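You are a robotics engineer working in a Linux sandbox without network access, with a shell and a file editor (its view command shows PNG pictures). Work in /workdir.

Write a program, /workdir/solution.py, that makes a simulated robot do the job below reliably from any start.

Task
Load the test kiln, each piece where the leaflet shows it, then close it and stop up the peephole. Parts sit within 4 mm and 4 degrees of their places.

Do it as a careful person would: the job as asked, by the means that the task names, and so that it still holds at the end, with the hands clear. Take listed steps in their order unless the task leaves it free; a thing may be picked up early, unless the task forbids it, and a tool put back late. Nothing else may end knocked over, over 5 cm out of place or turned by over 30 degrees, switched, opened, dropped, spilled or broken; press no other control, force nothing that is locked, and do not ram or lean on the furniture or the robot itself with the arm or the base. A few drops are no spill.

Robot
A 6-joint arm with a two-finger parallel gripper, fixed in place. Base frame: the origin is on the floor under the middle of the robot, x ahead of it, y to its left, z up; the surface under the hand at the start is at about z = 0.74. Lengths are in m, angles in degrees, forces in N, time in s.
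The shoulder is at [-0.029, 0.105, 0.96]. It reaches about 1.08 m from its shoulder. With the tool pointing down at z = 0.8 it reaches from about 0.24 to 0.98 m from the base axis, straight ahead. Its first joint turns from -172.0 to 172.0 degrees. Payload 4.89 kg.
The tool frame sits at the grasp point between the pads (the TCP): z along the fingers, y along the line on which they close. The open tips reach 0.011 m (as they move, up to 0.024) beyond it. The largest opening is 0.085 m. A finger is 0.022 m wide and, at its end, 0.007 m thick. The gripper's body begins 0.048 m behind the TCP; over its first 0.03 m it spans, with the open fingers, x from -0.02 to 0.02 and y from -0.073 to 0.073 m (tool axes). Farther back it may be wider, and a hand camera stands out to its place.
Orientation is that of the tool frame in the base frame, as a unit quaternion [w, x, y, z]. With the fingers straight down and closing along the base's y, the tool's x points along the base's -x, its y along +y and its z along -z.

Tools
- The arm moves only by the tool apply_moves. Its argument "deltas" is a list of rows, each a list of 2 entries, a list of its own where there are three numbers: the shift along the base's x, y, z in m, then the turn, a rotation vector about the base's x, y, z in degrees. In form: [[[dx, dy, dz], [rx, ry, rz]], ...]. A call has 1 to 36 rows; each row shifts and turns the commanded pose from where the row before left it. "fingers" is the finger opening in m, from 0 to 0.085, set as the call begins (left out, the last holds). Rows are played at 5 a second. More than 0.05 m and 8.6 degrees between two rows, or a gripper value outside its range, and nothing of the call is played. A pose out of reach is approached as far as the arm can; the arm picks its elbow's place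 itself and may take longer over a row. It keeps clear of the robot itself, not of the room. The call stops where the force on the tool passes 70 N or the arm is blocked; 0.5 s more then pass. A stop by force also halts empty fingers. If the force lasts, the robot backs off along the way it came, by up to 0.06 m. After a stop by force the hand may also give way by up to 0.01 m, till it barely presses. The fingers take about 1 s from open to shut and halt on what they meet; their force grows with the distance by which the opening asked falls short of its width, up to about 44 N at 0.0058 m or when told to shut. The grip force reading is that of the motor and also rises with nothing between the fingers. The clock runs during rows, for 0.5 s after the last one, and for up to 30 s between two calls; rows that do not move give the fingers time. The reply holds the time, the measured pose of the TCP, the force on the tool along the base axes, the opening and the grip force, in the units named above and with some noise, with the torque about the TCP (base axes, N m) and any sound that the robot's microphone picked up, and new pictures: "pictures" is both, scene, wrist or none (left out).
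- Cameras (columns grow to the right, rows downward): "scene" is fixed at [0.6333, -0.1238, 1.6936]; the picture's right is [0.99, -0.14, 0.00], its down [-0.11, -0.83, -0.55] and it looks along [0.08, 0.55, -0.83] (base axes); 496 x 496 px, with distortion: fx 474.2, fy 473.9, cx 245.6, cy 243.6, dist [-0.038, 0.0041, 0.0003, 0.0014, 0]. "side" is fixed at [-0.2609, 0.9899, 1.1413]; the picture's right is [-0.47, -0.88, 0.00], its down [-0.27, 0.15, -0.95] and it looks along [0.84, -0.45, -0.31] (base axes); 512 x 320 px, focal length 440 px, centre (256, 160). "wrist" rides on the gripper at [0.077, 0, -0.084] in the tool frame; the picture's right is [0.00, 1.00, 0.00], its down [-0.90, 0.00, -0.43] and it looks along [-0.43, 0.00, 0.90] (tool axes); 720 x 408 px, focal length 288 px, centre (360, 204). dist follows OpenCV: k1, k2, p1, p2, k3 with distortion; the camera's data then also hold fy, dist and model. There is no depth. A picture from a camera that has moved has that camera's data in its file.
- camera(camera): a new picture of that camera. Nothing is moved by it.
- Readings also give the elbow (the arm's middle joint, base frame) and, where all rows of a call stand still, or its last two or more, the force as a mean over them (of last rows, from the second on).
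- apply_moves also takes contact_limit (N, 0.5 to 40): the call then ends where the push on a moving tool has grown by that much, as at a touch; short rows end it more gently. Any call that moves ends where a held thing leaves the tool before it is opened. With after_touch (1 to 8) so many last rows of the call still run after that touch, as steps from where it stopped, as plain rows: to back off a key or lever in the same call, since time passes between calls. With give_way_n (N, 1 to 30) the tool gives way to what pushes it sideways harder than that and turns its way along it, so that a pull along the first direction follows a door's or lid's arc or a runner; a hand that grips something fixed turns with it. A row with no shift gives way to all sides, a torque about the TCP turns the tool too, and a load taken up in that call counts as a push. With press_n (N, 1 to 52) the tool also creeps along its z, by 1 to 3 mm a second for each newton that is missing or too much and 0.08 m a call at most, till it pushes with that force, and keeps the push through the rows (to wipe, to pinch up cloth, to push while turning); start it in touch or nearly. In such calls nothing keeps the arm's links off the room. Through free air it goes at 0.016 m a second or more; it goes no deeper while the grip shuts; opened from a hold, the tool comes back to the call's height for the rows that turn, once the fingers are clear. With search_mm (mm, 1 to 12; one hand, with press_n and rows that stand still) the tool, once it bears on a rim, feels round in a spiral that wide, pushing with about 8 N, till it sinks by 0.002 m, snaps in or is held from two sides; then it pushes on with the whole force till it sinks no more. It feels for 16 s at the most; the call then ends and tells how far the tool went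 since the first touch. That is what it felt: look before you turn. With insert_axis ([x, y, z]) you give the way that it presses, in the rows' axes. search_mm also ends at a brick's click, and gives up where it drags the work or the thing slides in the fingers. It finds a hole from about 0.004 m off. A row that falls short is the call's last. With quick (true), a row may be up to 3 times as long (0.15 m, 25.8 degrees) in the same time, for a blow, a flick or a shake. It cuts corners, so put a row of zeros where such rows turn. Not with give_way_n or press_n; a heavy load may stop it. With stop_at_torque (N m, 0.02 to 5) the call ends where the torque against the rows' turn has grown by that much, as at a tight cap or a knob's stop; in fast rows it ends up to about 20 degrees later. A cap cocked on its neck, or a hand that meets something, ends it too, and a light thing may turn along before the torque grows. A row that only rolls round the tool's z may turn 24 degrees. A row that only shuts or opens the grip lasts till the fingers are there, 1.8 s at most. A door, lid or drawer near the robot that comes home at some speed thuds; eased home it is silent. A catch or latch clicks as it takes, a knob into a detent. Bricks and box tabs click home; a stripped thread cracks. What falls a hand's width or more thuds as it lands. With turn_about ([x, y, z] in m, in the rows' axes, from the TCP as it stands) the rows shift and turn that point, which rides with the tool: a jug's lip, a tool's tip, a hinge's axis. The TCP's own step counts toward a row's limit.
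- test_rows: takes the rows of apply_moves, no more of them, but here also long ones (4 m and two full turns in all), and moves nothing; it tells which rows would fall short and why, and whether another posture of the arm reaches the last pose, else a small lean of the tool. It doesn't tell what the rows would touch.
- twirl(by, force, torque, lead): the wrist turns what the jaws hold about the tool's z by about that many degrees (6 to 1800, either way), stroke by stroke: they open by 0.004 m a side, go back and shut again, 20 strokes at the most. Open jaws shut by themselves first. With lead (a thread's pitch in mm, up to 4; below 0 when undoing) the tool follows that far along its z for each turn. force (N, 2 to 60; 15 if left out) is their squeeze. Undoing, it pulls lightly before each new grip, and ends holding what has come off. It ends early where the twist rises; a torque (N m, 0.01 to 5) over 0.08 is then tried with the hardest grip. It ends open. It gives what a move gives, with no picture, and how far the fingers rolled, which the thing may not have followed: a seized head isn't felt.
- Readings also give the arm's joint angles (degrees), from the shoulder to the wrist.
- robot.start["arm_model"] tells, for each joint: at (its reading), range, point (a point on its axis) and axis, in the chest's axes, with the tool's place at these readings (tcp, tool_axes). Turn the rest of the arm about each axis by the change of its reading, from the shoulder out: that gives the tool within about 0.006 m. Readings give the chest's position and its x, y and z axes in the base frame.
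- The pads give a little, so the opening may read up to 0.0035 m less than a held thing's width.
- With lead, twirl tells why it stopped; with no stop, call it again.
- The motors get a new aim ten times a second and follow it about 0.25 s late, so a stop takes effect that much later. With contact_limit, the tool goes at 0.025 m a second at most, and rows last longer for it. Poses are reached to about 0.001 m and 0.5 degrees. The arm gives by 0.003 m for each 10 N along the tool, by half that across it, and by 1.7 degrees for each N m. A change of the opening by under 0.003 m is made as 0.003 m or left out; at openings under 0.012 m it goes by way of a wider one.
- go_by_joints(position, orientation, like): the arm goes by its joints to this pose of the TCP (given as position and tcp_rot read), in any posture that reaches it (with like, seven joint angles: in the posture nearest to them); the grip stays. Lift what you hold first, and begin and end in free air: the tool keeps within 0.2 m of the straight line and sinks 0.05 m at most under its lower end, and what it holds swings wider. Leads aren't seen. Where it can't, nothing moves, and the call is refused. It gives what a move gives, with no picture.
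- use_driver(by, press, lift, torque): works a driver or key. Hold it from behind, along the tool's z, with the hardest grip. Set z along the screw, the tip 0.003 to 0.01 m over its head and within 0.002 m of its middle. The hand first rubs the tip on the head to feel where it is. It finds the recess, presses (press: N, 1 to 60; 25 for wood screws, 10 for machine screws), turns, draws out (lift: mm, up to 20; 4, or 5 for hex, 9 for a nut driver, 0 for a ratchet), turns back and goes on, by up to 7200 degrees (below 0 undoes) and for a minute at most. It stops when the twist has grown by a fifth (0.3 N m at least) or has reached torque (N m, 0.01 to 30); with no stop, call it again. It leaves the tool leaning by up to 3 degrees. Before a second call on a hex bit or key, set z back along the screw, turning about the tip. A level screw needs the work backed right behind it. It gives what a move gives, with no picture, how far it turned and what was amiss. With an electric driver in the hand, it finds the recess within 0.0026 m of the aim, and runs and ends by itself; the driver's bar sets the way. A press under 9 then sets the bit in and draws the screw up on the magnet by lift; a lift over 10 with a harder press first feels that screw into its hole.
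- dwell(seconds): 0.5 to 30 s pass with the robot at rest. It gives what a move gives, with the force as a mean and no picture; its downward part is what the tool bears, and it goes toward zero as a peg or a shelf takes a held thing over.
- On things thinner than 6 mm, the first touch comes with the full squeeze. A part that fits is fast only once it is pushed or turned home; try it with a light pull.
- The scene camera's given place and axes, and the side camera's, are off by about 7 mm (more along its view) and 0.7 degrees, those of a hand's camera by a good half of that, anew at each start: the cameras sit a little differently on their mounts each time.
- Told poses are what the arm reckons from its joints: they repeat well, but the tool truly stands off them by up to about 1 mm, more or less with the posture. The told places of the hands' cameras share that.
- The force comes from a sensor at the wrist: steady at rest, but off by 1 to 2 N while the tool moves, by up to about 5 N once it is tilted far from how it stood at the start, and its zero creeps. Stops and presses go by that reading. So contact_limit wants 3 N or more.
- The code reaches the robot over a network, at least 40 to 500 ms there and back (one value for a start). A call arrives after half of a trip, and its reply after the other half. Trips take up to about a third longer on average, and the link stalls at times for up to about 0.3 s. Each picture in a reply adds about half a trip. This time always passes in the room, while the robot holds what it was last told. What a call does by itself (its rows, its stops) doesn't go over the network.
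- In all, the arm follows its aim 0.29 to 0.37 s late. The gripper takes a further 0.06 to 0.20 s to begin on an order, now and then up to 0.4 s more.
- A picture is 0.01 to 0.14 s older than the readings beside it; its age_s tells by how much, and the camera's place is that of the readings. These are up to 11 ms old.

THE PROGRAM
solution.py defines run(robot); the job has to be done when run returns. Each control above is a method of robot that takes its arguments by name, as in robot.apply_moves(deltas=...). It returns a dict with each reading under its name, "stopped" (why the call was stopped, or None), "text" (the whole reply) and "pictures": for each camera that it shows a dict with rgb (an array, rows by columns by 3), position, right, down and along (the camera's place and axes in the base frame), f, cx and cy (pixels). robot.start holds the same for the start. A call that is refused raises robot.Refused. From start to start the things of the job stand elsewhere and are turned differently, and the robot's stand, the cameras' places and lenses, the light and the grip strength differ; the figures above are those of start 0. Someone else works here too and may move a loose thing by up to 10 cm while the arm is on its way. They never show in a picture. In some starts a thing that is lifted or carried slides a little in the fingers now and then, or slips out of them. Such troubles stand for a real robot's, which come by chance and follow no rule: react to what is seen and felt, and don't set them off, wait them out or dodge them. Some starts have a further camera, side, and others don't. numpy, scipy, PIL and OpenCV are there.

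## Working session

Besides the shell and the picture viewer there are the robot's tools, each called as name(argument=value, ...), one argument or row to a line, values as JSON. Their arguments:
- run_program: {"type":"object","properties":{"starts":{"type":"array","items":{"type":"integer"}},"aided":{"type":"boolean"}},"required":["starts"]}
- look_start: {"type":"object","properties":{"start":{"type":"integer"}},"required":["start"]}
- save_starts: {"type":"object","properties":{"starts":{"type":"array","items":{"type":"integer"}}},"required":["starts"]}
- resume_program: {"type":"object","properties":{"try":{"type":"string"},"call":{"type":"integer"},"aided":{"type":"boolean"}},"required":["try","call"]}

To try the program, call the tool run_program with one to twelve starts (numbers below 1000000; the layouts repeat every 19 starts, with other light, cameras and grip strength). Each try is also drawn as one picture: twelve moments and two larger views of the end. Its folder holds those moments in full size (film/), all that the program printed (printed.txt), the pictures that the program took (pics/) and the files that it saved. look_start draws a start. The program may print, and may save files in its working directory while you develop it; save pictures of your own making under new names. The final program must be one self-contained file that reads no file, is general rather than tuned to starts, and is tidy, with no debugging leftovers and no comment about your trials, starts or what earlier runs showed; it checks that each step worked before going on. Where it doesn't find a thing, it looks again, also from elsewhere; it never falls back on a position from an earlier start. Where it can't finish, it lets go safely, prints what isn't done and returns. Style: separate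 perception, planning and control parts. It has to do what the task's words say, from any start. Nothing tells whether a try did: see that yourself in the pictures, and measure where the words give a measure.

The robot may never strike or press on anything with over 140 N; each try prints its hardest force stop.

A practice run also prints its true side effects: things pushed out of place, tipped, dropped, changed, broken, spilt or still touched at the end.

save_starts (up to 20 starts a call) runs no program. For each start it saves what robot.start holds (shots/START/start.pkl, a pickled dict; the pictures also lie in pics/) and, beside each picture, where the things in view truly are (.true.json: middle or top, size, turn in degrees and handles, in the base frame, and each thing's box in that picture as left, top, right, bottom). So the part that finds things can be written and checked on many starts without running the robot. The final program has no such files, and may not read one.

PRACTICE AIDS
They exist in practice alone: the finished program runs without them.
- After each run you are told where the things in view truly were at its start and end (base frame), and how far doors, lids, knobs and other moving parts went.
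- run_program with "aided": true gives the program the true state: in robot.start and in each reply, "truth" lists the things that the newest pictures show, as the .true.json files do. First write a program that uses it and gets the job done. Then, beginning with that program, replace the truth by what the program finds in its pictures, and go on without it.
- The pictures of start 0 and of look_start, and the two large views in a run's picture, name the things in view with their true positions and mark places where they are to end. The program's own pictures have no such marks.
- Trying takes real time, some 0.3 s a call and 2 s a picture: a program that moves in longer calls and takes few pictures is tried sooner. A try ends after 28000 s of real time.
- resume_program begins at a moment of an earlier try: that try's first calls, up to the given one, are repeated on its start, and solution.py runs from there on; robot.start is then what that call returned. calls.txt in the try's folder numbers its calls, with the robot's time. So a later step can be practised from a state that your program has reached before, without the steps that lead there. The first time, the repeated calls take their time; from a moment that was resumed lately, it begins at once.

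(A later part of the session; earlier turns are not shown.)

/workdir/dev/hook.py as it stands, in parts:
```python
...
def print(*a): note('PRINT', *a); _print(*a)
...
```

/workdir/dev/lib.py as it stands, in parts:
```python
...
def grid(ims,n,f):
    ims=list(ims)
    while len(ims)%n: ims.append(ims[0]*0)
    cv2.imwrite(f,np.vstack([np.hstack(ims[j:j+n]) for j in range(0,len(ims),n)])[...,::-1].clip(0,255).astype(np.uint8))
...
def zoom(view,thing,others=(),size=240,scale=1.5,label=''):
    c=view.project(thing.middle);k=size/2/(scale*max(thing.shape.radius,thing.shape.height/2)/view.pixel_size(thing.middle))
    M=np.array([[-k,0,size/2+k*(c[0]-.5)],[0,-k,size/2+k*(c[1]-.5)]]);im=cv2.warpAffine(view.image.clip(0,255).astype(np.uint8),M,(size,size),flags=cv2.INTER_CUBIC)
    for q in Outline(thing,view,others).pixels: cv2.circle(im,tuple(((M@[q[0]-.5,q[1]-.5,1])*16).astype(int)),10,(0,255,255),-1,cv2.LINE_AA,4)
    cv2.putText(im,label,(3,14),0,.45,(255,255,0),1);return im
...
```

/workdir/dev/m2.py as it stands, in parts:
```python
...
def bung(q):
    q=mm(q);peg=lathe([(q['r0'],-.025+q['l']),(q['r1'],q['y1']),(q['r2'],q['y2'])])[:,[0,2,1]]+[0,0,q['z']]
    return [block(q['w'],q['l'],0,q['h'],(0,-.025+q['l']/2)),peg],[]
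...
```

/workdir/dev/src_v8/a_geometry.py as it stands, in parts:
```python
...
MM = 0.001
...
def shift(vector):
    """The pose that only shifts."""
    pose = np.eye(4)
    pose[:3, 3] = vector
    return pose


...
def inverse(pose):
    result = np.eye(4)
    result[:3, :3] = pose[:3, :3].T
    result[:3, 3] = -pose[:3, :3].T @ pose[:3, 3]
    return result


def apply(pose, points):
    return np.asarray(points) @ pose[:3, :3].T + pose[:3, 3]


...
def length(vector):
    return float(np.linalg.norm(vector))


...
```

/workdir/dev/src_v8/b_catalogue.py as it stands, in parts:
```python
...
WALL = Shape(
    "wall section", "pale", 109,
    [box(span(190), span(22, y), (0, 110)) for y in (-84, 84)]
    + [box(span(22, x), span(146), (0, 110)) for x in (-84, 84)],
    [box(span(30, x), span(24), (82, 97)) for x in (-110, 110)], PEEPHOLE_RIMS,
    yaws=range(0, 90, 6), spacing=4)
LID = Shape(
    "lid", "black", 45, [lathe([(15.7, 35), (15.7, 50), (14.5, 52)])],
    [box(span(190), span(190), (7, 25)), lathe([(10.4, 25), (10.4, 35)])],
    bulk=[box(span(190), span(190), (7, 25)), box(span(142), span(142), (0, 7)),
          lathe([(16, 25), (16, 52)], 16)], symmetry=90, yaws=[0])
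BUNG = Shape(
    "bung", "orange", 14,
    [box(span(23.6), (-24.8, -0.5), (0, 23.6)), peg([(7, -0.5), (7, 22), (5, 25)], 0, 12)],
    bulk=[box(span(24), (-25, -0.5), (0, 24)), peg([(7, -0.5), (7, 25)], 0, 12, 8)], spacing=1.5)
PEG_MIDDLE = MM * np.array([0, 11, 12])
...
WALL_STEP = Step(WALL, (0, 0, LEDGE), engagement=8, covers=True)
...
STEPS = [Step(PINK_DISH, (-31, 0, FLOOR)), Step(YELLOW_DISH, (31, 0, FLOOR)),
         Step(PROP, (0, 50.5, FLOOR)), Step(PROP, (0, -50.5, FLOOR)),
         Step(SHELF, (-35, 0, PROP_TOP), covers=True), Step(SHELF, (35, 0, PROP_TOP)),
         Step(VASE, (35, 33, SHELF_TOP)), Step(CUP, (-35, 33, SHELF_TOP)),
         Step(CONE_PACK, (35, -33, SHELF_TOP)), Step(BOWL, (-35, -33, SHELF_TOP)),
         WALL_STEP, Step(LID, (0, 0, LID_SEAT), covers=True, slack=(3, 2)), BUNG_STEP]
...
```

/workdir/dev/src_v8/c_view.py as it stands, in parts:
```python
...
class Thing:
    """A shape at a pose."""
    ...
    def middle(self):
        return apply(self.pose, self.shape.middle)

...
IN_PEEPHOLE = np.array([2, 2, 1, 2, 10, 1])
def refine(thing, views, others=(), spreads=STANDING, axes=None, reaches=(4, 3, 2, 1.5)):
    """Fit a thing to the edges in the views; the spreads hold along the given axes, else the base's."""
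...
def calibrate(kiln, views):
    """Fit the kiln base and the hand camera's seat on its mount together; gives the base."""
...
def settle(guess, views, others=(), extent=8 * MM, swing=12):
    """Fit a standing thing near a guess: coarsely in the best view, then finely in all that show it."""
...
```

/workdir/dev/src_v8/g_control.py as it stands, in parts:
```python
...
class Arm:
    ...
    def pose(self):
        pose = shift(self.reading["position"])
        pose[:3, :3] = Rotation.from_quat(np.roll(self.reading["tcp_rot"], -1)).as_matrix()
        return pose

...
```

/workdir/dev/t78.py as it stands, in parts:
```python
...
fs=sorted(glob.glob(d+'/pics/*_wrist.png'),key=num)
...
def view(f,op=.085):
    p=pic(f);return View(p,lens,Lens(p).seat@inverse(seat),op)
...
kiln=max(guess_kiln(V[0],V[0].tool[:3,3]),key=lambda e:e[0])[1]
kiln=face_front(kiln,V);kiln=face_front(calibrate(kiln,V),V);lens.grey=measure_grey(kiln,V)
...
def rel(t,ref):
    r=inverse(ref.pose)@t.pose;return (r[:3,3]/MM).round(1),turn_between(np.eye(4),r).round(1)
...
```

run_program(
  starts=[345,346,347,348,349,350,351,352,353,354,355,356],
)

```text
start 345: the program ran to its end; ended at 854 s after 301 calls; force stops 0; side effects: none; picture: runs/054_start345/film.png
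truly, at the start (base frame, m): kiln prop middle [0.247, 0.756, 0.759], turned 121.0 degrees; kiln shelf middle [0.365, 0.702, 0.744], turned -53.0 degrees; kiln prop middle [0.278, 0.861, 0.759], turned 125.0 degrees; kiln shelf middle [0.431, 0.617, 0.744], turned -17.0 degrees; pink unfired dish middle [0.521, 0.42, 0.751], turned 78.0 degrees; yellow unfired dish middle [0.591, 0.346, 0.751], turned -9.0 degrees; blue unfired cup middle [0.684, 0.305, 0.759], turned 160.0 degrees; green unfired vase middle [0.779, 0.499, 0.761], turned 84.0 degrees; purple unfired bowl middle [0.654, 0.413, 0.754], turned 135.0 degrees; witness cone pack middle [0.861, 0.142, 0.758], turned -23.0 degrees; kiln wall section middle [0.435, 0.973, 0.795], turned 90.0 degrees; kiln lid middle [0.901, 0.368, 0.766], turned -45.0 degrees; peephole bung middle [0.813, 0.267, 0.752], turned -142.0 degrees
truly, at the end (base frame, m): kiln prop middle [0.645, 0.629, 0.802], turned -45.0 degrees; kiln shelf middle [0.633, 0.57, 0.825], turned -45.0 degrees; kiln prop middle [0.573, 0.558, 0.802], turned -45.0 degrees; kiln shelf middle [0.584, 0.619, 0.825], turned -45.0 degrees; pink unfired dish middle [0.587, 0.616, 0.794], turned 113.0 degrees; yellow unfired dish middle [0.63, 0.572, 0.794], turned -54.0 degrees; blue unfired cup middle [0.606, 0.642, 0.849], turned 106.0 degrees; green unfired vase middle [0.657, 0.593, 0.851], turned 100.0 degrees; purple unfired bowl middle [0.56, 0.596, 0.844], turned -132.0 degrees; witness cone pack middle [0.609, 0.545, 0.848], turned -45.0 degrees; kiln wall section middle [0.609, 0.594, 0.83], turned -45.0 degrees; kiln lid middle [0.609, 0.594, 0.904], turned -45.0 degrees; peephole bung middle [0.566, 0.5, 0.848], turned -45.0 degrees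; test kiln leaflet middle [0.838, 0.813, 0.873], turned -50.0 degrees
The kiln is loaded and closed, and the peephole is stopped.

start 346: the program ran to its end; ended at 707 s after 294 calls; force stops 0; side effects: none; picture: runs/054_start346/film.png
truly, at the start (base frame, m): kiln prop middle [0.278, 0.692, 0.759], turned -59.0 degrees; kiln shelf middle [0.42, 0.616, 0.744], turned -41.0 degrees; kiln prop middle [0.362, 0.716, 0.759], turned -37.0 degrees; kiln shelf middle [0.468, 0.515, 0.744], turned 175.0 degrees; pink unfired dish middle [0.554, 0.406, 0.751], turned -164.0 degrees; yellow unfired dish middle [0.609, 0.354, 0.751], turned -77.0 degrees; blue unfired cup middle [0.72, 0.347, 0.759], turned 175.0 degrees; green unfired vase middle [0.83, 0.2, 0.761], turned -52.0 degrees; purple unfired bowl middle [0.793, 0.658, 0.754], turned -15.0 degrees; witness cone pack middle [0.801, 0.136, 0.758], turned 67.0 degrees; kiln wall section middle [0.491, 0.817, 0.795], turned -50.0 degrees; kiln lid middle [1.009, 0.31, 0.766], turned -130.0 degrees; peephole bung middle [0.895, 0.082, 0.752], turned -76.0 degrees
truly, at the end (base frame, m): kiln prop middle [0.643, 0.487, 0.802], turned 135.0 degrees; kiln shelf middle [0.703, 0.497, 0.825], turned -45.0 degrees; kiln prop middle [0.714, 0.559, 0.802], turned 135.0 degrees; kiln shelf middle [0.654, 0.548, 0.825], turned 135.0 degrees; pink unfired dish middle [0.657, 0.545, 0.794], turned -131.0 degrees; yellow unfired dish middle [0.7, 0.501, 0.794], turned -142.0 degrees; blue unfired cup middle [0.677, 0.572, 0.849], turned 170.0 degrees; green unfired vase middle [0.726, 0.521, 0.851], turned -85.0 degrees; purple unfired bowl middle [0.631, 0.525, 0.844], turned -9.0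 degrees; witness cone pack middle [0.68, 0.475, 0.848], turned 135.0 degrees; kiln wall section middle [0.679, 0.524, 0.83], turned -45.0 degrees; kiln lid middle [0.678, 0.524, 0.904], turned -135.0 degrees; peephole bung middle [0.636, 0.43, 0.848], turned -45.0 degrees; test kiln leaflet middle [0.875, 0.803, 0.873], turned -45.0 degrees
The kiln is loaded and closed, and the peephole is stopped.

start 347: the program ran to its end; ended at 732 s after 291 calls; force stops 0; side effects: none; picture: runs/054_start347/film.png
truly, at the start (base frame, m): kiln prop middle [0.243, 0.676, 0.759], turned 39.0 degrees; kiln shelf middle [0.308, 0.642, 0.744], turned -41.0 degrees; kiln prop middle [0.139, 0.771, 0.759], turned -77.0 degrees; kiln shelf middle [0.364, 0.571, 0.744], turned -48.0 degrees; pink unfired dish middle [0.912, 0.181, 0.751], turned -148.0 degrees; yellow unfired dish middle [0.737, 0.485, 0.751], turned 144.0 degrees; blue unfired cup middle [0.785, 0.098, 0.759], turned 142.0 degrees; green unfired vase middle [0.458, 0.461, 0.761], turned 72.0 degrees; purple unfired bowl middle [0.71, 0.262, 0.754], turned -26.0 degrees; witness cone pack middle [0.612, 0.334, 0.758], turned -113.0 degrees; kiln wall section middle [0.378, 0.923, 0.795], turned 72.0 degrees; kiln lid middle [0.846, 0.361, 0.766], turned -35.0 degrees; peephole bung middle [0.529, 0.368, 0.752], turned 43.0 degrees
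truly, at the end (base frame, m): kiln prop middle [0.609, 0.594, 0.802], turned -45.0 degrees; kiln shelf middle [0.598, 0.535, 0.825], turned -45.0 degrees; kiln prop middle [0.538, 0.523, 0.802], turned 135.0 degrees; kiln shelf middle [0.548, 0.584, 0.825], turned -45.0 degrees; pink unfired dish middle [0.551, 0.581, 0.794], turned -71.0 degrees; yellow unfired dish middle [0.595, 0.536, 0.794], turned 147.0 degrees; blue unfired cup middle [0.572, 0.607, 0.849], turned 121.0 degrees; green unfired vase middle [0.621, 0.558, 0.851], turned 52.0 degrees; purple unfired bowl middle [0.525, 0.56, 0.844], turned 2.0 degrees; witness cone pack middle [0.574, 0.51, 0.848], turned -45.0 degrees; kiln wall section middle [0.574, 0.559, 0.83], turned -45.0 degrees; kiln lid middle [0.573, 0.558, 0.904], turned -45.0 degrees; peephole bung middle [0.53, 0.465, 0.848], turned -45.0 degrees; test kiln leaflet middle [0.737, 0.747, 0.873], turned -37.0 degrees
The kiln is loaded and closed, and the peephole is stopped.

start 348: the program ran to its end; ended at 694 s after 279 calls; force stops 0; side effects: none; picture: runs/054_start348/film.png
truly, at the start (base frame, m): kiln prop middle [0.191, 0.754, 0.759], turned -40.0 degrees; kiln shelf middle [0.329, 0.698, 0.744], turned -52.0 degrees; kiln prop middle [0.242, 0.815, 0.759], turned 147.0 degrees; kiln shelf middle [0.403, 0.554, 0.744], turned 63.0 degrees; pink unfired dish middle [0.519, 0.465, 0.751], turned 103.0 degrees; yellow unfired dish middle [0.603, 0.38, 0.751], turned 51.0 degrees; blue unfired cup middle [0.734, 0.395, 0.759], turned 0.0 degrees; green unfired vase middle [0.712, 0.709, 0.761], turned 57.0 degrees; purple unfired bowl middle [0.785, 0.241, 0.754], turned -158.0 degrees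; witness cone pack middle [0.783, 0.473, 0.758], turned -168.0 degrees; kiln wall section middle [0.451, 0.854, 0.795], turned -39.0 degrees; kiln lid middle [0.948, 0.325, 0.766], turned 45.0 degrees; peephole bung middle [0.644, 0.441, 0.752], turned -45.0 degrees
truly, at the end (base frame, m): kiln prop middle [0.572, 0.559, 0.802], turned 135.0 degrees; kiln shelf middle [0.633, 0.569, 0.825], turned -45.0 degrees; kiln prop middle [0.643, 0.63, 0.802], turned -45.0 degrees; kiln shelf middle [0.583, 0.619, 0.825], turned 135.0 degrees; pink unfired dish middle [0.586, 0.616, 0.794], turned 96.0 degrees; yellow unfired dish middle [0.63, 0.572, 0.794], turned -31.0 degrees; blue unfired cup middle [0.606, 0.642, 0.849], turned -53.0 degrees; green unfired vase middle [0.656, 0.592, 0.851], turned 127.0 degrees; purple unfired bowl middle [0.56, 0.595, 0.844], turned -120.0 degrees; witness cone pack middle [0.609, 0.546, 0.848], turned 135.0 degrees; kiln wall section middle [0.608, 0.595, 0.83], turned -45.0 degrees; kiln lid middle [0.608, 0.595, 0.904], turned 45.0 degrees; peephole bung middle [0.564, 0.502, 0.848], turned -45.0 degrees; test kiln leaflet middle [0.829, 0.83, 0.873], turned -37.0 degrees
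The kiln is loaded and closed, and the peephole is stopped.

start 349: the program ran to its end; ended at 755 s after 310 calls; force stops 0; side effects: none; picture: runs/054_start349/film.png
truly, at the start (base frame, m): kiln prop middle [0.119, 0.641, 0.759], turned -42.0 degrees; kiln shelf middle [0.2, 0.689, 0.744], turned 59.0 degrees; kiln prop middle [0.091, 0.822, 0.759], turned -13.0 degrees; kiln shelf middle [0.306, 0.614, 0.744], turned -57.0 degrees; pink unfired dish middle [0.5, 0.274, 0.751], turned -69.0 degrees; yellow unfired dish middle [0.372, 0.391, 0.751], turned 7.0 degrees; blue unfired cup middle [0.633, 0.17, 0.759], turned 170.0 degrees; green unfired vase middle [0.666, 0.539, 0.761], turned 152.0 degrees; purple unfired bowl middle [0.3, 0.465, 0.754], turned -114.0 degrees; witness cone pack middle [0.66, 0.094, 0.758], turned 13.0 degrees; kiln wall section middle [0.309, 0.904, 0.795], turned 145.0 degrees; kiln lid middle [0.733, 0.347, 0.766], turned -60.0 degrees; peephole bung middle [0.85, 0.209, 0.752], turned -82.0 degrees
truly, at the end (base frame, m): kiln prop middle [0.502, 0.56, 0.802], turned -45.0 degrees; kiln shelf middle [0.491, 0.499, 0.825], turned -46.0 degrees; kiln prop middle [0.431, 0.489, 0.802], turned -45.0 degrees; kiln shelf middle [0.441, 0.548, 0.825], turned -45.0 degrees; pink unfired dish middle [0.444, 0.545, 0.794], turned -42.0 degrees; yellow unfired dish middle [0.489, 0.501, 0.794], turned -45.0 degrees; blue unfired cup middle [0.466, 0.572, 0.849], turned 173.0 degrees; green unfired vase middle [0.514, 0.522, 0.851], turned 159.0 degrees; purple unfired bowl middle [0.419, 0.525, 0.844], turned -80.0 degrees; witness cone pack middle [0.468, 0.475, 0.848], turned 135.0 degrees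; kiln wall section middle [0.467, 0.524, 0.83], turned -45.0 degrees; kiln lid middle [0.466, 0.525, 0.904], turned -45.0 degrees; peephole bung middle [0.423, 0.431, 0.848], turned -45.0 degrees; test kiln leaflet middle [0.69, 0.743, 0.873], turned -39.0 degrees
prop: a move was stopped in row 6: the held thing left the tool
The kiln is loaded and closed, and the peephole is stopped.

start 350: the program ran to its end; ended at 724 s after 292 calls; force stops 0; side effects: none; picture: runs/054_start350/film.png
truly, at the start (base frame, m): kiln prop middle [0.253, 0.719, 0.759], turned -20.0 degrees; kiln shelf middle [0.384, 0.689, 0.744], turned -41.0 degrees; kiln prop middle [0.299, 0.835, 0.759], turned -50.0 degrees; kiln shelf middle [0.442, 0.622, 0.744], turned -48.0 degrees; pink unfired dish middle [0.502, 0.465, 0.751], turned 115.0 degrees; yellow unfired dish middle [0.956, 0.129, 0.751], turned -14.0 degrees; blue unfired cup middle [0.726, 0.383, 0.759], turned -87.0 degrees; green unfired vase middle [0.747, 0.227, 0.761], turned 20.0 degrees; purple unfired bowl middle [0.853, 0.517, 0.754], turned -84.0 degrees; witness cone pack middle [0.836, 0.201, 0.758], turned 109.0 degrees; kiln wall section middle [0.465, 0.948, 0.795], turned -160.0 degrees; kiln lid middle [0.935, 0.349, 0.766], turned -54.0 degrees; peephole bung middle [0.694, 0.31, 0.752], turned -106.0 degrees
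truly, at the end (base frame, m): kiln prop middle [0.679, 0.595, 0.802], turned -45.0 degrees; kiln shelf middle [0.668, 0.534, 0.825], turned -45.0 degrees; kiln prop middle [0.607, 0.524, 0.802], turned 135.0 degrees; kiln shelf middle [0.618, 0.583, 0.825], turned -45.0 degrees; pink unfired dish middle [0.621, 0.581, 0.794], turned 104.0 degrees; yellow unfired dish middle [0.665, 0.537, 0.794], turned -15.0 degrees; blue unfired cup middle [0.641, 0.607, 0.849], turned -151.0 degrees; green unfired vase middle [0.692, 0.557, 0.851], turned 66.0 degrees; purple unfired bowl middle [0.595, 0.561, 0.844], turned -105.0 degrees; witness cone pack middle [0.645, 0.511, 0.848], turned 135.0 degrees; kiln wall section middle [0.643, 0.56, 0.83], turned -45.0 degrees; kiln lid middle [0.643, 0.559, 0.904], turned -45.0 degrees; peephole bung middle [0.6, 0.467, 0.848], turned -45.0 degrees; test kiln leaflet middle [0.881, 0.777, 0.873], turned -56.0 degrees
The kiln is loaded and closed, and the peephole is stopped.

start 351: the program ran to its end; ended at 930 s after 334 calls; force stops 0; side effects: none; picture: runs/054_start351/film.png
truly, at the start (base frame, m): kiln prop middle [0.424, 0.741, 0.759], turned -60.0 degrees; kiln shelf middle [0.335, 0.682, 0.744], turned 130.0 degrees; kiln prop middle [0.248, 0.754, 0.759], turned -67.0 degrees; kiln shelf middle [0.524, 0.448, 0.744], turned 35.0 degrees; pink unfired dish middle [0.607, 0.371, 0.751], turned 152.0 degrees; yellow unfired dish middle [0.714, 0.309, 0.751], turned 79.0 degrees; blue unfired cup middle [0.775, 0.165, 0.759], turned -88.0 degrees; green unfired vase middle [0.698, 0.428, 0.761], turned -43.0 degrees; purple unfired bowl middle [0.788, 0.624, 0.754], turned -122.0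 degrees; witness cone pack middle [0.763, 0.514, 0.758], turned -143.0 degrees; kiln wall section middle [0.492, 0.932, 0.795], turned 56.0 degrees; kiln lid middle [0.892, 0.378, 0.766], turned 150.0 degrees; peephole bung middle [0.732, 0.218, 0.752], turned 99.0 degrees
truly, at the end (base frame, m): kiln prop middle [0.644, 0.63, 0.802], turned 135.0 degrees; kiln shelf middle [0.632, 0.569, 0.825], turned 135.0 degrees; kiln prop middle [0.573, 0.558, 0.802], turned 135.0 degrees; kiln shelf middle [0.583, 0.619, 0.825], turned 135.0 degrees; pink unfired dish middle [0.586, 0.616, 0.794], turned -135.0 degrees; yellow unfired dish middle [0.63, 0.572, 0.794], turned 91.0 degrees; blue unfired cup middle [0.607, 0.642, 0.849], turned -62.0 degrees; green unfired vase middle [0.657, 0.593, 0.851], turned -16.0 degrees; purple unfired bowl middle [0.56, 0.595, 0.844], turned -173.0 degrees; witness cone pack middle [0.61, 0.546, 0.848], turned 135.0 degrees; kiln wall section middle [0.609, 0.595, 0.83], turned -45.0 degrees; kiln lid middle [0.609, 0.595, 0.904], turned 135.0 degrees; peephole bung middle [0.565, 0.502, 0.848], turned -45.0 degrees
yellow dish: the fingers did not shut on the piece
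The kiln is loaded and closed, and the peephole is stopped.

start 352: the program ran to its end; ended at 751 s after 293 calls; force stops 0; side effects: none; picture: runs/054_start352/film.png
truly, at the start (base frame, m): kiln prop middle [0.112, 0.722, 0.759], turned 120.0 degrees; kiln shelf middle [0.253, 0.609, 0.744], turned -28.0 degrees; kiln prop middle [0.181, 0.763, 0.759], turned -39.0 degrees; kiln shelf middle [0.343, 0.55, 0.744], turned 118.0 degrees; pink unfired dish middle [0.476, 0.362, 0.751], turned -5.0 degrees; yellow unfired dish middle [0.701, 0.172, 0.751], turned -59.0 degrees; blue unfired cup middle [0.726, 0.459, 0.759], turned -80.0 degrees; green unfired vase middle [0.426, 0.434, 0.761], turned 103.0 degrees; purple unfired bowl middle [0.566, 0.281, 0.754], turned 98.0 degrees; witness cone pack middle [0.64, 0.233, 0.758], turned 65.0 degrees; kiln wall section middle [0.316, 0.865, 0.795], turned 155.0 degrees; kiln lid middle [0.825, 0.331, 0.766], turned 127.0 degrees; peephole bung middle [0.761, 0.075, 0.752], turned 145.0 degrees
truly, at the end (base frame, m): kiln prop middle [0.502, 0.488, 0.802], turned -45.0 degrees; kiln shelf middle [0.563, 0.499, 0.825], turned -45.0 degrees; kiln prop middle [0.573, 0.56, 0.802], turned -45.0 degrees; kiln shelf middle [0.513, 0.548, 0.825], turned 135.0 degrees; pink unfired dish middle [0.516, 0.545, 0.794], turned -34.0 degrees; yellow unfired dish middle [0.56, 0.501, 0.794], turned -82.0 degrees; blue unfired cup middle [0.536, 0.571, 0.849], turned -137.0 degrees; green unfired vase middle [0.586, 0.522, 0.851], turned 100.0 degrees; purple unfired bowl middle [0.49, 0.524, 0.844], turned -178.0 degrees; witness cone pack middle [0.539, 0.475, 0.848], turned 135.0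 degrees; kiln wall section middle [0.538, 0.524, 0.83], turned -45.0 degrees; kiln lid middle [0.538, 0.525, 0.904], turned 135.0 degrees; peephole bung middle [0.494, 0.431, 0.848], turned -45.0 degrees; test kiln leaflet middle [0.723, 0.717, 0.873], turned -45.0 degrees
shelf: the fingers did not shut on the piece
The kiln is loaded and closed, and the peephole is stopped.

start 353: the program ran to its end; ended at 743 s after 299 calls; force stops 0; side effects: none; picture: runs/054_start353/film.png
truly, at the start (base frame, m): kiln prop middle [0.784, 0.004, 0.759], turned 29.0 degrees; kiln shelf middle [0.615, -0.211, 0.744], turned -125.0 degrees; kiln prop middle [0.697, -0.261, 0.759], turned -136.0 degrees; kiln shelf middle [0.462, -0.307, 0.744], turned -54.0 degrees; pink unfired dish middle [0.345, -0.399, 0.751], turned 60.0 degrees; yellow unfired dish middle [0.114, -0.702, 0.751], turned -37.0 degrees; blue unfired cup middle [0.325, -0.492, 0.759], turned 54.0 degrees; green unfired vase middle [0.244, -0.5, 0.761], turned 133.0 degrees; purple unfired bowl middle [0.608, -0.607, 0.754], turned -46.0 degrees; witness cone pack middle [0.259, -0.835, 0.758], turned -67.0 degrees; kiln wall section middle [0.862, -0.311, 0.795], turned 40.0 degrees; kiln lid middle [0.352, -0.712, 0.766], turned -138.0 degrees; peephole bung middle [0.188, -0.615, 0.752], turned -21.0 degrees
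truly, at the end (base frame, m): kiln prop middle [0.489, -0.431, 0.802], turned -135.0 degrees; kiln shelf middle [0.499, -0.491, 0.825], turned -135.0 degrees; kiln prop middle [0.559, -0.503, 0.802], turned -135.0 degrees; kiln shelf middle [0.547, -0.441, 0.825], turned 45.0 degrees; pink unfired dish middle [0.545, -0.445, 0.794], turned 61.0 degrees; yellow unfired dish middle [0.501, -0.489, 0.794], turned -33.0 degrees; blue unfired cup middle [0.572, -0.465, 0.849], turned 53.0 degrees; green unfired vase middle [0.522, -0.515, 0.851], turned -174.0 degrees; purple unfired bowl middle [0.525, -0.419, 0.844], turned 33.0 degrees; witness cone pack middle [0.475, -0.468, 0.848], turned 45.0 degrees; kiln wall section middle [0.524, -0.467, 0.83], turned -135.0 degrees; kiln lid middle [0.525, -0.466, 0.904], turned -135.0 degrees; peephole bung middle [0.431, -0.424, 0.848], turned -135.0 degrees; test kiln leaflet middle [0.734, -0.712, 0.873], turned -127.0 degrees
green vase: the fingers did not shut on the piece
The kiln is loaded and closed, and the peephole is stopped.

start 354: the program ran to its end; ended at 752 s after 301 calls; force stops 0; side effects: none; picture: runs/054_start354/film.png
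truly, at the start (base frame, m): kiln prop middle [0.122, 0.667, 0.759], turned 129.0 degrees; kiln shelf middle [0.31, 0.575, 0.744], turned -47.0 degrees; kiln prop middle [0.234, 0.712, 0.759], turned -94.0 degrees; kiln shelf middle [0.401, 0.457, 0.744], turned -150.0 degrees; pink unfired dish middle [0.555, 0.302, 0.751], turned 148.0 degrees; yellow unfired dish middle [0.834, 0.021, 0.751], turned 27.0 degrees; blue unfired cup middle [0.59, 0.227, 0.759], turned 54.0 degrees; green unfired vase middle [0.46, 0.541, 0.761], turned -173.0 degrees; purple unfired bowl middle [0.815, 0.452, 0.754], turned -156.0 degrees; witness cone pack middle [0.907, 0.078, 0.758], turned -90.0 degrees; kiln wall section middle [0.431, 0.753, 0.795], turned -45.0 degrees; kiln lid middle [0.861, 0.241, 0.766], turned -36.0 degrees; peephole bung middle [0.718, 0.117, 0.752], turned -176.0 degrees
truly, at the end (base frame, m): kiln prop middle [0.572, 0.417, 0.802], turned -45.0 degrees; kiln shelf middle [0.633, 0.427, 0.825], turned -45.0 degrees; kiln prop middle [0.644, 0.489, 0.802], turned 135.0 degrees; kiln shelf middle [0.583, 0.477, 0.825], turned 135.0 degrees; pink unfired dish middle [0.586, 0.474, 0.794], turned 112.0 degrees; yellow unfired dish middle [0.631, 0.431, 0.794], turned -23.0 degrees; blue unfired cup middle [0.607, 0.501, 0.849], turned -15.0 degrees; green unfired vase middle [0.657, 0.451, 0.851], turned -129.0 degrees; purple unfired bowl middle [0.56, 0.454, 0.844], turned 163.0 degrees; witness cone pack middle [0.609, 0.405, 0.848], turned -45.0 degrees; kiln wall section middle [0.609, 0.453, 0.83], turned -45.0 degrees; kiln lid middle [0.608, 0.452, 0.904], turned -45.0 degrees; peephole bung middle [0.565, 0.36, 0.848], turned -45.0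 degrees
bung: the fingers met something
The kiln is loaded and closed, and the peephole is stopped.

start 355: the program ran to its end; ended at 795 s after 340 calls; force stops 0; side effects: none; picture: runs/054_start355/film.png
truly, at the start (base frame, m): kiln prop middle [0.262, 0.613, 0.759], turned -44.0 degrees; kiln shelf middle [0.379, 0.572, 0.744], turned -42.0 degrees; kiln prop middle [0.274, 0.723, 0.759], turned 118.0 degrees; kiln shelf middle [0.435, 0.504, 0.744], turned -37.0 degrees; pink unfired dish middle [0.599, 0.286, 0.751], turned -35.0 degrees; yellow unfired dish middle [0.689, 0.26, 0.751], turned 28.0 degrees; blue unfired cup middle [0.549, 0.339, 0.759], turned 169.0 degrees; green unfired vase middle [0.794, 0.512, 0.761], turned -16.0 degrees; purple unfired bowl middle [0.748, 0.337, 0.754], turned 37.0 degrees; witness cone pack middle [0.747, 0.188, 0.758], turned -121.0 degrees; kiln wall section middle [0.479, 0.761, 0.795], turned -49.0 degrees; kiln lid middle [0.931, 0.283, 0.766], turned 143.0 degrees; peephole bung middle [0.841, 0.159, 0.752], turned -104.0 degrees
truly, at the end (base frame, m): kiln prop middle [0.679, 0.524, 0.802], turned 135.0 degrees; kiln shelf middle [0.669, 0.463, 0.825], turned -45.0 degrees; kiln prop middle [0.608, 0.453, 0.802], turned -45.0 degrees; kiln shelf middle [0.619, 0.513, 0.825], turned -45.0 degrees; pink unfired dish middle [0.622, 0.51, 0.794], turned 11.0 degrees; yellow unfired dish middle [0.666, 0.466, 0.794], turned -16.0 degrees; blue unfired cup middle [0.641, 0.537, 0.849], turned 99.0 degrees; green unfired vase middle [0.692, 0.487, 0.851], turned -32.0 degrees; purple unfired bowl middle [0.595, 0.489, 0.844], turned 112.0 degrees; witness cone pack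 middle [0.645, 0.44, 0.848], turned -45.0 degrees; kiln wall section middle [0.645, 0.488, 0.83], turned -45.0 degrees; kiln lid middle [0.644, 0.488, 0.904], turned 135.0 degrees; peephole bung middle [0.601, 0.395, 0.848], turned -45.0 degrees; test kiln leaflet middle [0.827, 0.746, 0.873], turned -43.0 degrees
prop: a move was stopped in row 6: the held thing left the tool
shelf: a move was stopped in row 5: the held thing left the tool
green vase: the fingers did not shut on the piece
The kiln is loaded and closed, and the peephole is stopped.

start 356: the program ran to its end; ended at 817 s after 282 calls; force stops 0; side effects: none; picture: runs/054_start356/film.png
truly, at the start (base frame, m): kiln prop middle [0.214, 0.639, 0.759], turned -47.0 degrees; kiln shelf middle [0.271, 0.543, 0.744], turned -42.0 degrees; kiln prop middle [0.078, 0.72, 0.759], turned 33.0 degrees; kiln shelf middle [0.392, 0.556, 0.744], turned -40.0 degrees; pink unfired dish middle [0.496, 0.259, 0.751], turned 152.0 degrees; yellow unfired dish middle [0.745, 0.053, 0.751], turned -155.0 degrees; blue unfired cup middle [0.875, 0.022, 0.759], turned -141.0 degrees; green unfired vase middle [0.751, 0.386, 0.761], turned -108.0 degrees; purple unfired bowl middle [0.642, 0.274, 0.754], turned 26.0 degrees; witness cone pack middle [0.689, 0.543, 0.758], turned 118.0 degrees; kiln wall section middle [0.333, 0.822, 0.795], turned -22.0 degrees; kiln lid middle [0.821, 0.245, 0.766], turned -46.0 degrees; peephole bung middle [0.653, 0.142, 0.752], turned 127.0 degrees
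truly, at the end (base frame, m): kiln prop middle [0.573, 0.488, 0.802], turned 135.0 degrees; kiln shelf middle [0.562, 0.427, 0.825], turned -45.0 degrees; kiln prop middle [0.502, 0.417, 0.802], turned -45.0 degrees; kiln shelf middle [0.512, 0.477, 0.825], turned -45.0 degrees; pink unfired dish middle [0.515, 0.474, 0.794], turned 140.0 degrees; yellow unfired dish middle [0.559, 0.431, 0.794], turned 151.0 degrees; blue unfired cup middle [0.536, 0.5, 0.849], turned -118.0 degrees; green unfired vase middle [0.586, 0.451, 0.851], turned -52.0 degrees; purple unfired bowl middle [0.489, 0.454, 0.844], turned 125.0 degrees; witness cone pack middle [0.539, 0.404, 0.848], turned 135.0 degrees; kiln wall section middle [0.538, 0.453, 0.83], turned -45.0 degrees; kiln lid middle [0.538, 0.452, 0.904], turned -44.0 degrees; peephole bung middle [0.494, 0.359, 0.848], turned -45.0 degrees; test kiln leaflet middle [0.769, 0.685, 0.873], turned -48.0 degrees
The kiln is loaded and closed, and the peephole is stopped.
```

```bash
cd /workdir && cat > dev/t84.py <<'E'
import numpy as np
# true end middles (mm): prop shelf prop shelf pink yellow cup vase bowl cones wall lid bung
E={345:[(645,629),(633,570),(573,558),(584,619),(587,616),(630,572),(606,642),(657,593),(560,596),(609,545),(609,594),(609,594),(566,500)],
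346:[(643,487),(703,497),(714,559),(654,548),(657,545),(700,501),(677,572),(726,521),(631,525),(680,475),(679,524),(678,524),(636,430)],
347:[(609,594),(598,535),(538,523),(548,584),(551,581),(595,536),(572,607),(621,558),(525,560),(574,510),(574,559),(573,558),(530,465)],
348:[(572,559),(633,569),(643,630),(583,619),(586,616),(630,572),(606,642),(656,592),(560,595),(609,546),(608,595),(608,595),(564,502)],
349:[(502,560),(491,499),(431,489),(441,548),(444,545),(489,501),(466,572),(514,522),(419,525),(468,475),(467,524),(466,525),(423,431)],
350:[(679,595),(668,534),(607,524),(618,583),(621,581),(665,537),(641,607),(692,557),(595,561),(645,511),(643,560),(643,559),(600,467)],
351:[(644,630),(632,569),(573,558),(583,619),(586,616),(630,572),(607,642),(657,593),(560,595),(610,546),(609,595),(609,595),(565,502)],
352:[(502,488),(563,499),(573,560),(513,548),(516,545),(560,501),(536,571),(586,522),(490,524),(539,475),(538,524),(538,525),(494,431)],
353:[(489,-431),(499,-491),(559,-503),(547,-441),(545,-445),(501,-489),(572,-465),(522,-515),(525,-419),(475,-468),(524,-467),(525,-466),(431,-424)],
354:[(572,417),(633,427),(644,489),(583,477),(586,474),(631,431),(607,501),(657,451),(560,454),(609,405),(609,453),(608,452),(565,360)],
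355:[(679,524),(669,463),(608,453),(619,513),(622,510),(666,466),(641,537),(692,487),(595,489),(645,440),(645,488),(644,488),(601,395)],
356:[(573,488),(562,427),(502,417),(512,477),(515,474),(559,431),(536,500),(586,451),(489,454),(539,404),(538,453),(538,452),(494,359)]}
P=[[(0,50.5),(0,-50.5)],[(35,0),(-35,0)]]*2+[[p] for p in [(-31,0),(31,0),(-35,33),(35,33),(-35,-33),(35,-33),(0,0),(0,0),(36,-95)]]
g=50/2**.5
print('    prop shlf prop shlf pink yell  cup vase bowl cone wall  lid bung')
for s,e in E.items():
    a=np.radians(-135 if s==353 else -45);R=np.array([[np.cos(a),-np.sin(a)],[np.sin(a),np.cos(a)]])
    w=np.array(e[10],float);o=np.array([523.6,-466.9]) if s==353 else np.array([643.4,559.0]);c=o+np.round((w-o)/g)*g
    print(s,' '.join(f'{min(np.linalg.norm(R.T@(q-c)-p) for p in ps):4.1f}' for q,ps in zip(e,P)))
E
python dev/t84.py
python - <<'E'
import cv2,numpy as np,glob
ims=[]
for s in range(345,357):
    im=cv2.imread(f'/workdir/runs/054_start{s}/film.png')[600:1000]
    im=np.hstack([im[:,120:520],im[:,640:]]);im=cv2.resize(im,None,fx=.62,fy=.62,interpolation=cv2.INTER_AREA)
    cv2.putText(im,str(s),(4,20),0,.7,(255,255,255),2);ims.append(im)
cv2.imwrite('/workdir/view/ends.png',np.vstack([np.hstack(ims[i:i+3]) for i in range(0,12,3)]))
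E
cat dev/pics.py; cmp solution.py runs/054_start345/solution.py && echo same
```

```text
    prop shlf prop shlf pink yell  cup vase bowl cone wall  lid bung
345  1.6  0.4  0.9  0.7  0.9  0.4  0.8  0.9  0.2  1.4  1.0  1.0  1.8
346  0.9  2.0  0.6  0.4  0.6  1.0  0.4  1.5  0.3  0.6  0.4  0.8  1.4
347  0.9  0.9  1.1  0.3  0.2  1.1  0.7  0.5  0.6  0.9  1.3  1.0  1.7
348  0.5  0.6  0.8  0.3  0.3  0.4  0.8  0.9  0.8  0.5  0.6  0.6  2.3
349  0.7  0.4  1.1  1.0  0.9  0.9  0.8  0.7  0.5  0.6  0.5  1.5  1.9
350  0.3  0.3  1.0  1.0  0.5  0.3  1.0  0.8  0.7  0.2  1.1  0.4  1.8
351  0.3  1.0  0.9  0.3  0.3  0.4  0.6  0.9  0.8  0.6  1.2  1.2  1.4
352  0.4  0.9  0.6  0.6  0.8  1.0  0.7  0.6  1.3  0.6  0.8  1.5  1.6
353  1.1  0.7  0.5  1.8  0.5  0.7  0.6  0.2  0.2  0.6  0.4  1.7  1.2
354  0.4  1.2  0.4  0.7  0.9  1.0  0.4  1.0  0.4  0.5  1.0  0.9  1.4
355  0.1  1.0  0.5  0.4  0.6  0.8  1.2  0.5  0.8  0.3  1.6  0.7  0.9
356  0.6  1.2  0.4  0.9  0.9  0.3  1.0  0.8  0.4  0.9  0.7  1.1  2.1
import cv2,glob,numpy as np,sys
num=lambda f:int(f.split('/')[-1].split('_')[0])
fs=sorted(glob.glob(glob.glob(f'/workdir/runs/*{sys.argv[1]}')[0]+'/pics/*_wrist.png'),key=num)
fs=[f for f in fs if num(f)>=int(sys.argv[2])][:int(sys.argv[3])]
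ims=[]
for f in fs:
    im=cv2.resize(cv2.imread(f),None,fx=.65,fy=.65,interpolation=cv2.INTER_AREA);cv2.putText(im,str(num(f)),(5,18),0,.6,(0,255,255),2);ims.append(im)
while len(ims)%3: ims.append(ims[0]*0)
cv2.imwrite('/workdir/view/a.png',np.vstack([np.hstack(ims[i:i+3]) for i in range(0,len(ims),3)]))
same
```

View /workdir/view/ends.png

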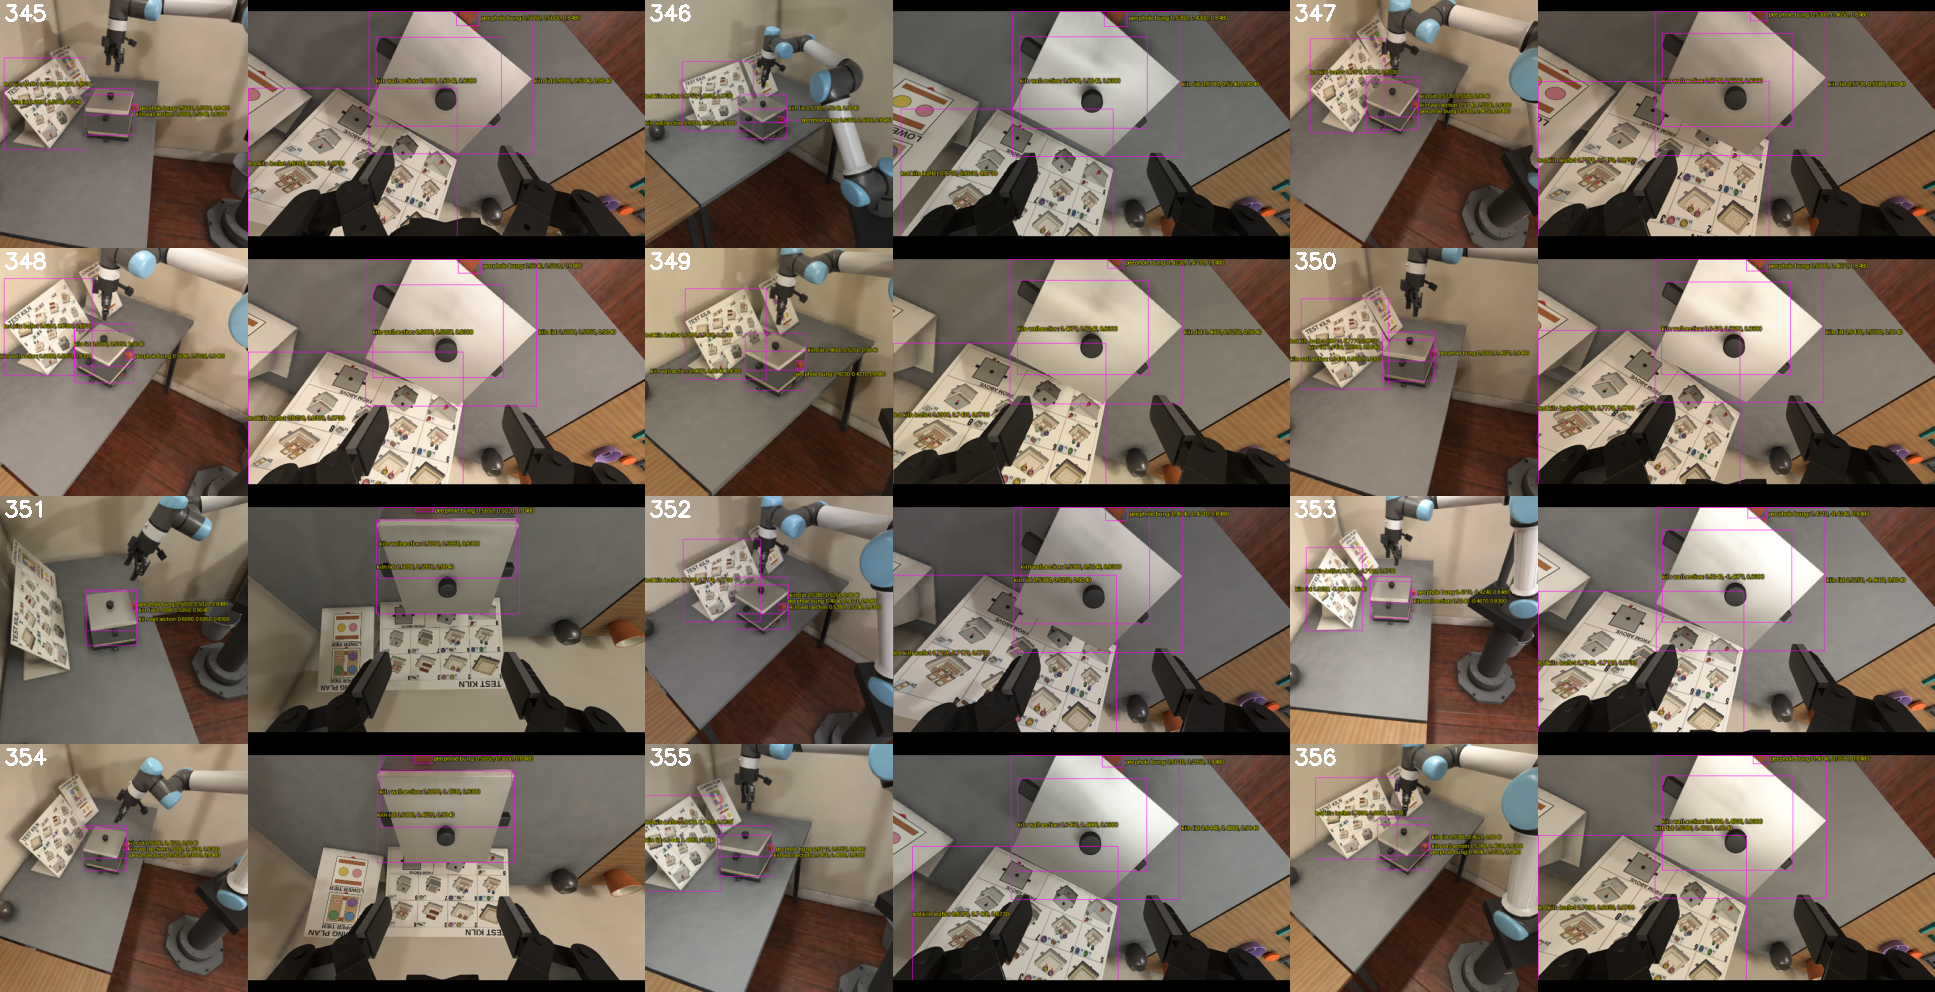

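```bash
cd /workdir && ls runs/054_start354 runs/054_start354/film | head -40; ls runs/054_start354/pics | tail -30 | tr '\n' ' '; echo; find runs/054_start354 -name '*.true.json' | head -3; cat dev/end.py | head -30
```

```text
runs/054_start354:
calls.txt
film
film.png
pics
printed.txt
solution.py

runs/054_start354/film:
00_0s.png
01_33s.png
02_85s.png
03_115s.png
04_149s.png
05_191s.png
06_241s.png
07_304s.png
08_379s.png
09_505s.png
10_627s.png
11_752s.png
298_wrist.json 298_wrist.png 300_wrist.json 300_wrist.png 302_wrist.json 302_wrist.png 304_wrist.json 304_wrist.png 306_wrist.json 306_wrist.png 312_wrist.json 312_wrist.png 315_wrist.json 315_wrist.png 331_wrist.json 331_wrist.png 333_wrist.json 333_wrist.png 335_wrist.json 335_wrist.png 337_wrist.json 337_wrist.png 340_wrist.json 340_wrist.png 342_wrist.json 342_wrist.png 344_wrist.json 344_wrist.png 346_wrist.json 346_wrist.png 
# true end state of wall, lid and bung in aided runs
import pickle,glob,sys,re
for d in [x for a in sys.argv[1:] for x in sorted(glob.glob(f'/workdir/runs/{a}_*'))]:
    L=pickle.load(open(d+'/log.pkl','rb'));last={};tilts={}
    for s in L['shots']:
        T=s['truth'] or []
        for t in (T['things'] if isinstance(T,dict) else T): last[t['name']]=t
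    sq=[re.sub(r'\s+',' ',n[2][7:]) for n in L['notes'] if n[2].startswith('square')]
    print(d.split('/')[-1],{k.split()[-1]:v.get('tilt') for k,v in last.items() if v.get('tilt')},sq)
```

```bash
cd /workdir && python dev/pics.py 054_start354 286 15 && cp view/a.png view/b354.png
cat > dev/t85.py <<'E'
# measure the bung's final seat from the last near views of each run
import sys,subprocess,glob,json,numpy as np
run=sys.argv[1];sys.argv=['x',run,'[]','[]']
import io,contextlib
with contextlib.redirect_stdout(io.StringIO()): exec(open('/workdir/dev/t78.py').read())
V=[view(f) for f in fs[1:12]];kiln=calibrate(kiln,V)
wall=Thing(WALL,kiln.pose@WALL_STEP.place);lid=Thing(LID,kiln.pose@STEPS[-2].place);bung=Thing(BUNG,kiln.pose@STEPS[-1].place)
near=[v for v in map(view,fs[-10:]) if length(np.array(v.tool[:3,3])-bung.middle)<0.125 and v.tool[2,3]>bung.middle[2]+0.07][-3:]
b=refine(settle(bung,near,[wall,lid]),near,[wall,lid],IN_PEEPHOLE,bung.pose@shift(PEG_MIDDLE))
print(run,len(near),(apply(inverse(bung.pose),b.middle)/MM-BUNG.middle/MM).round(1),rel(b,bung)[1])
grid([zoom(near[-1],bung,[wall,lid],size=300,scale=1.5,label=run[-3:])],1,f'/workdir/view/bung_{run[-3:]}.png')
E
for s in $(seq 345 356); do python dev/t85.py 054_start$s 2>&1 | tail -1 & done; wait
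```

```text
054_start348 3 [-2.4 -0.4 -0.5] [ 1.5 -0.2  0.4]
054_start356 3 [-0.5 -1.  -0.8] [1.9 0.  0.7]
054_start349 3 [-1.7 -0.9  0.4] [ 3.7 -0.3  0.2]
054_start355 3 [ 0.1 -0.8 -0.1] [ 1.6 -0.4 -0.1]
054_start352 3 [-1.6 -0.7 -0.7] [ 1.3 -0.7  0.6]
054_start353 3 [-1.1 -0.4 -0.3] [ 2.6 -0.2  0.9]
054_start347 3 [ 0.1 -0.8  0. ] [ 0.9 -0.4 -0.2]
054_start351 3 [-1.3 -0.6  0.4] [ 3.2 -0.9  0.4]
054_start350 3 [-1.9 -0.7 -0.2] [ 2.7 -0.8  0.9]
054_start354 3 [-0.5 -0.7 -0.1] [ 2.4 -0.6  0.6]
054_start346 3 [-1.  -0.9 -0.1] [ 3.4 -1.5  1.2]
054_start345 3 [ 0.3 -1.5 -0.1] [ 1.2 -0.7 -0.5]
```

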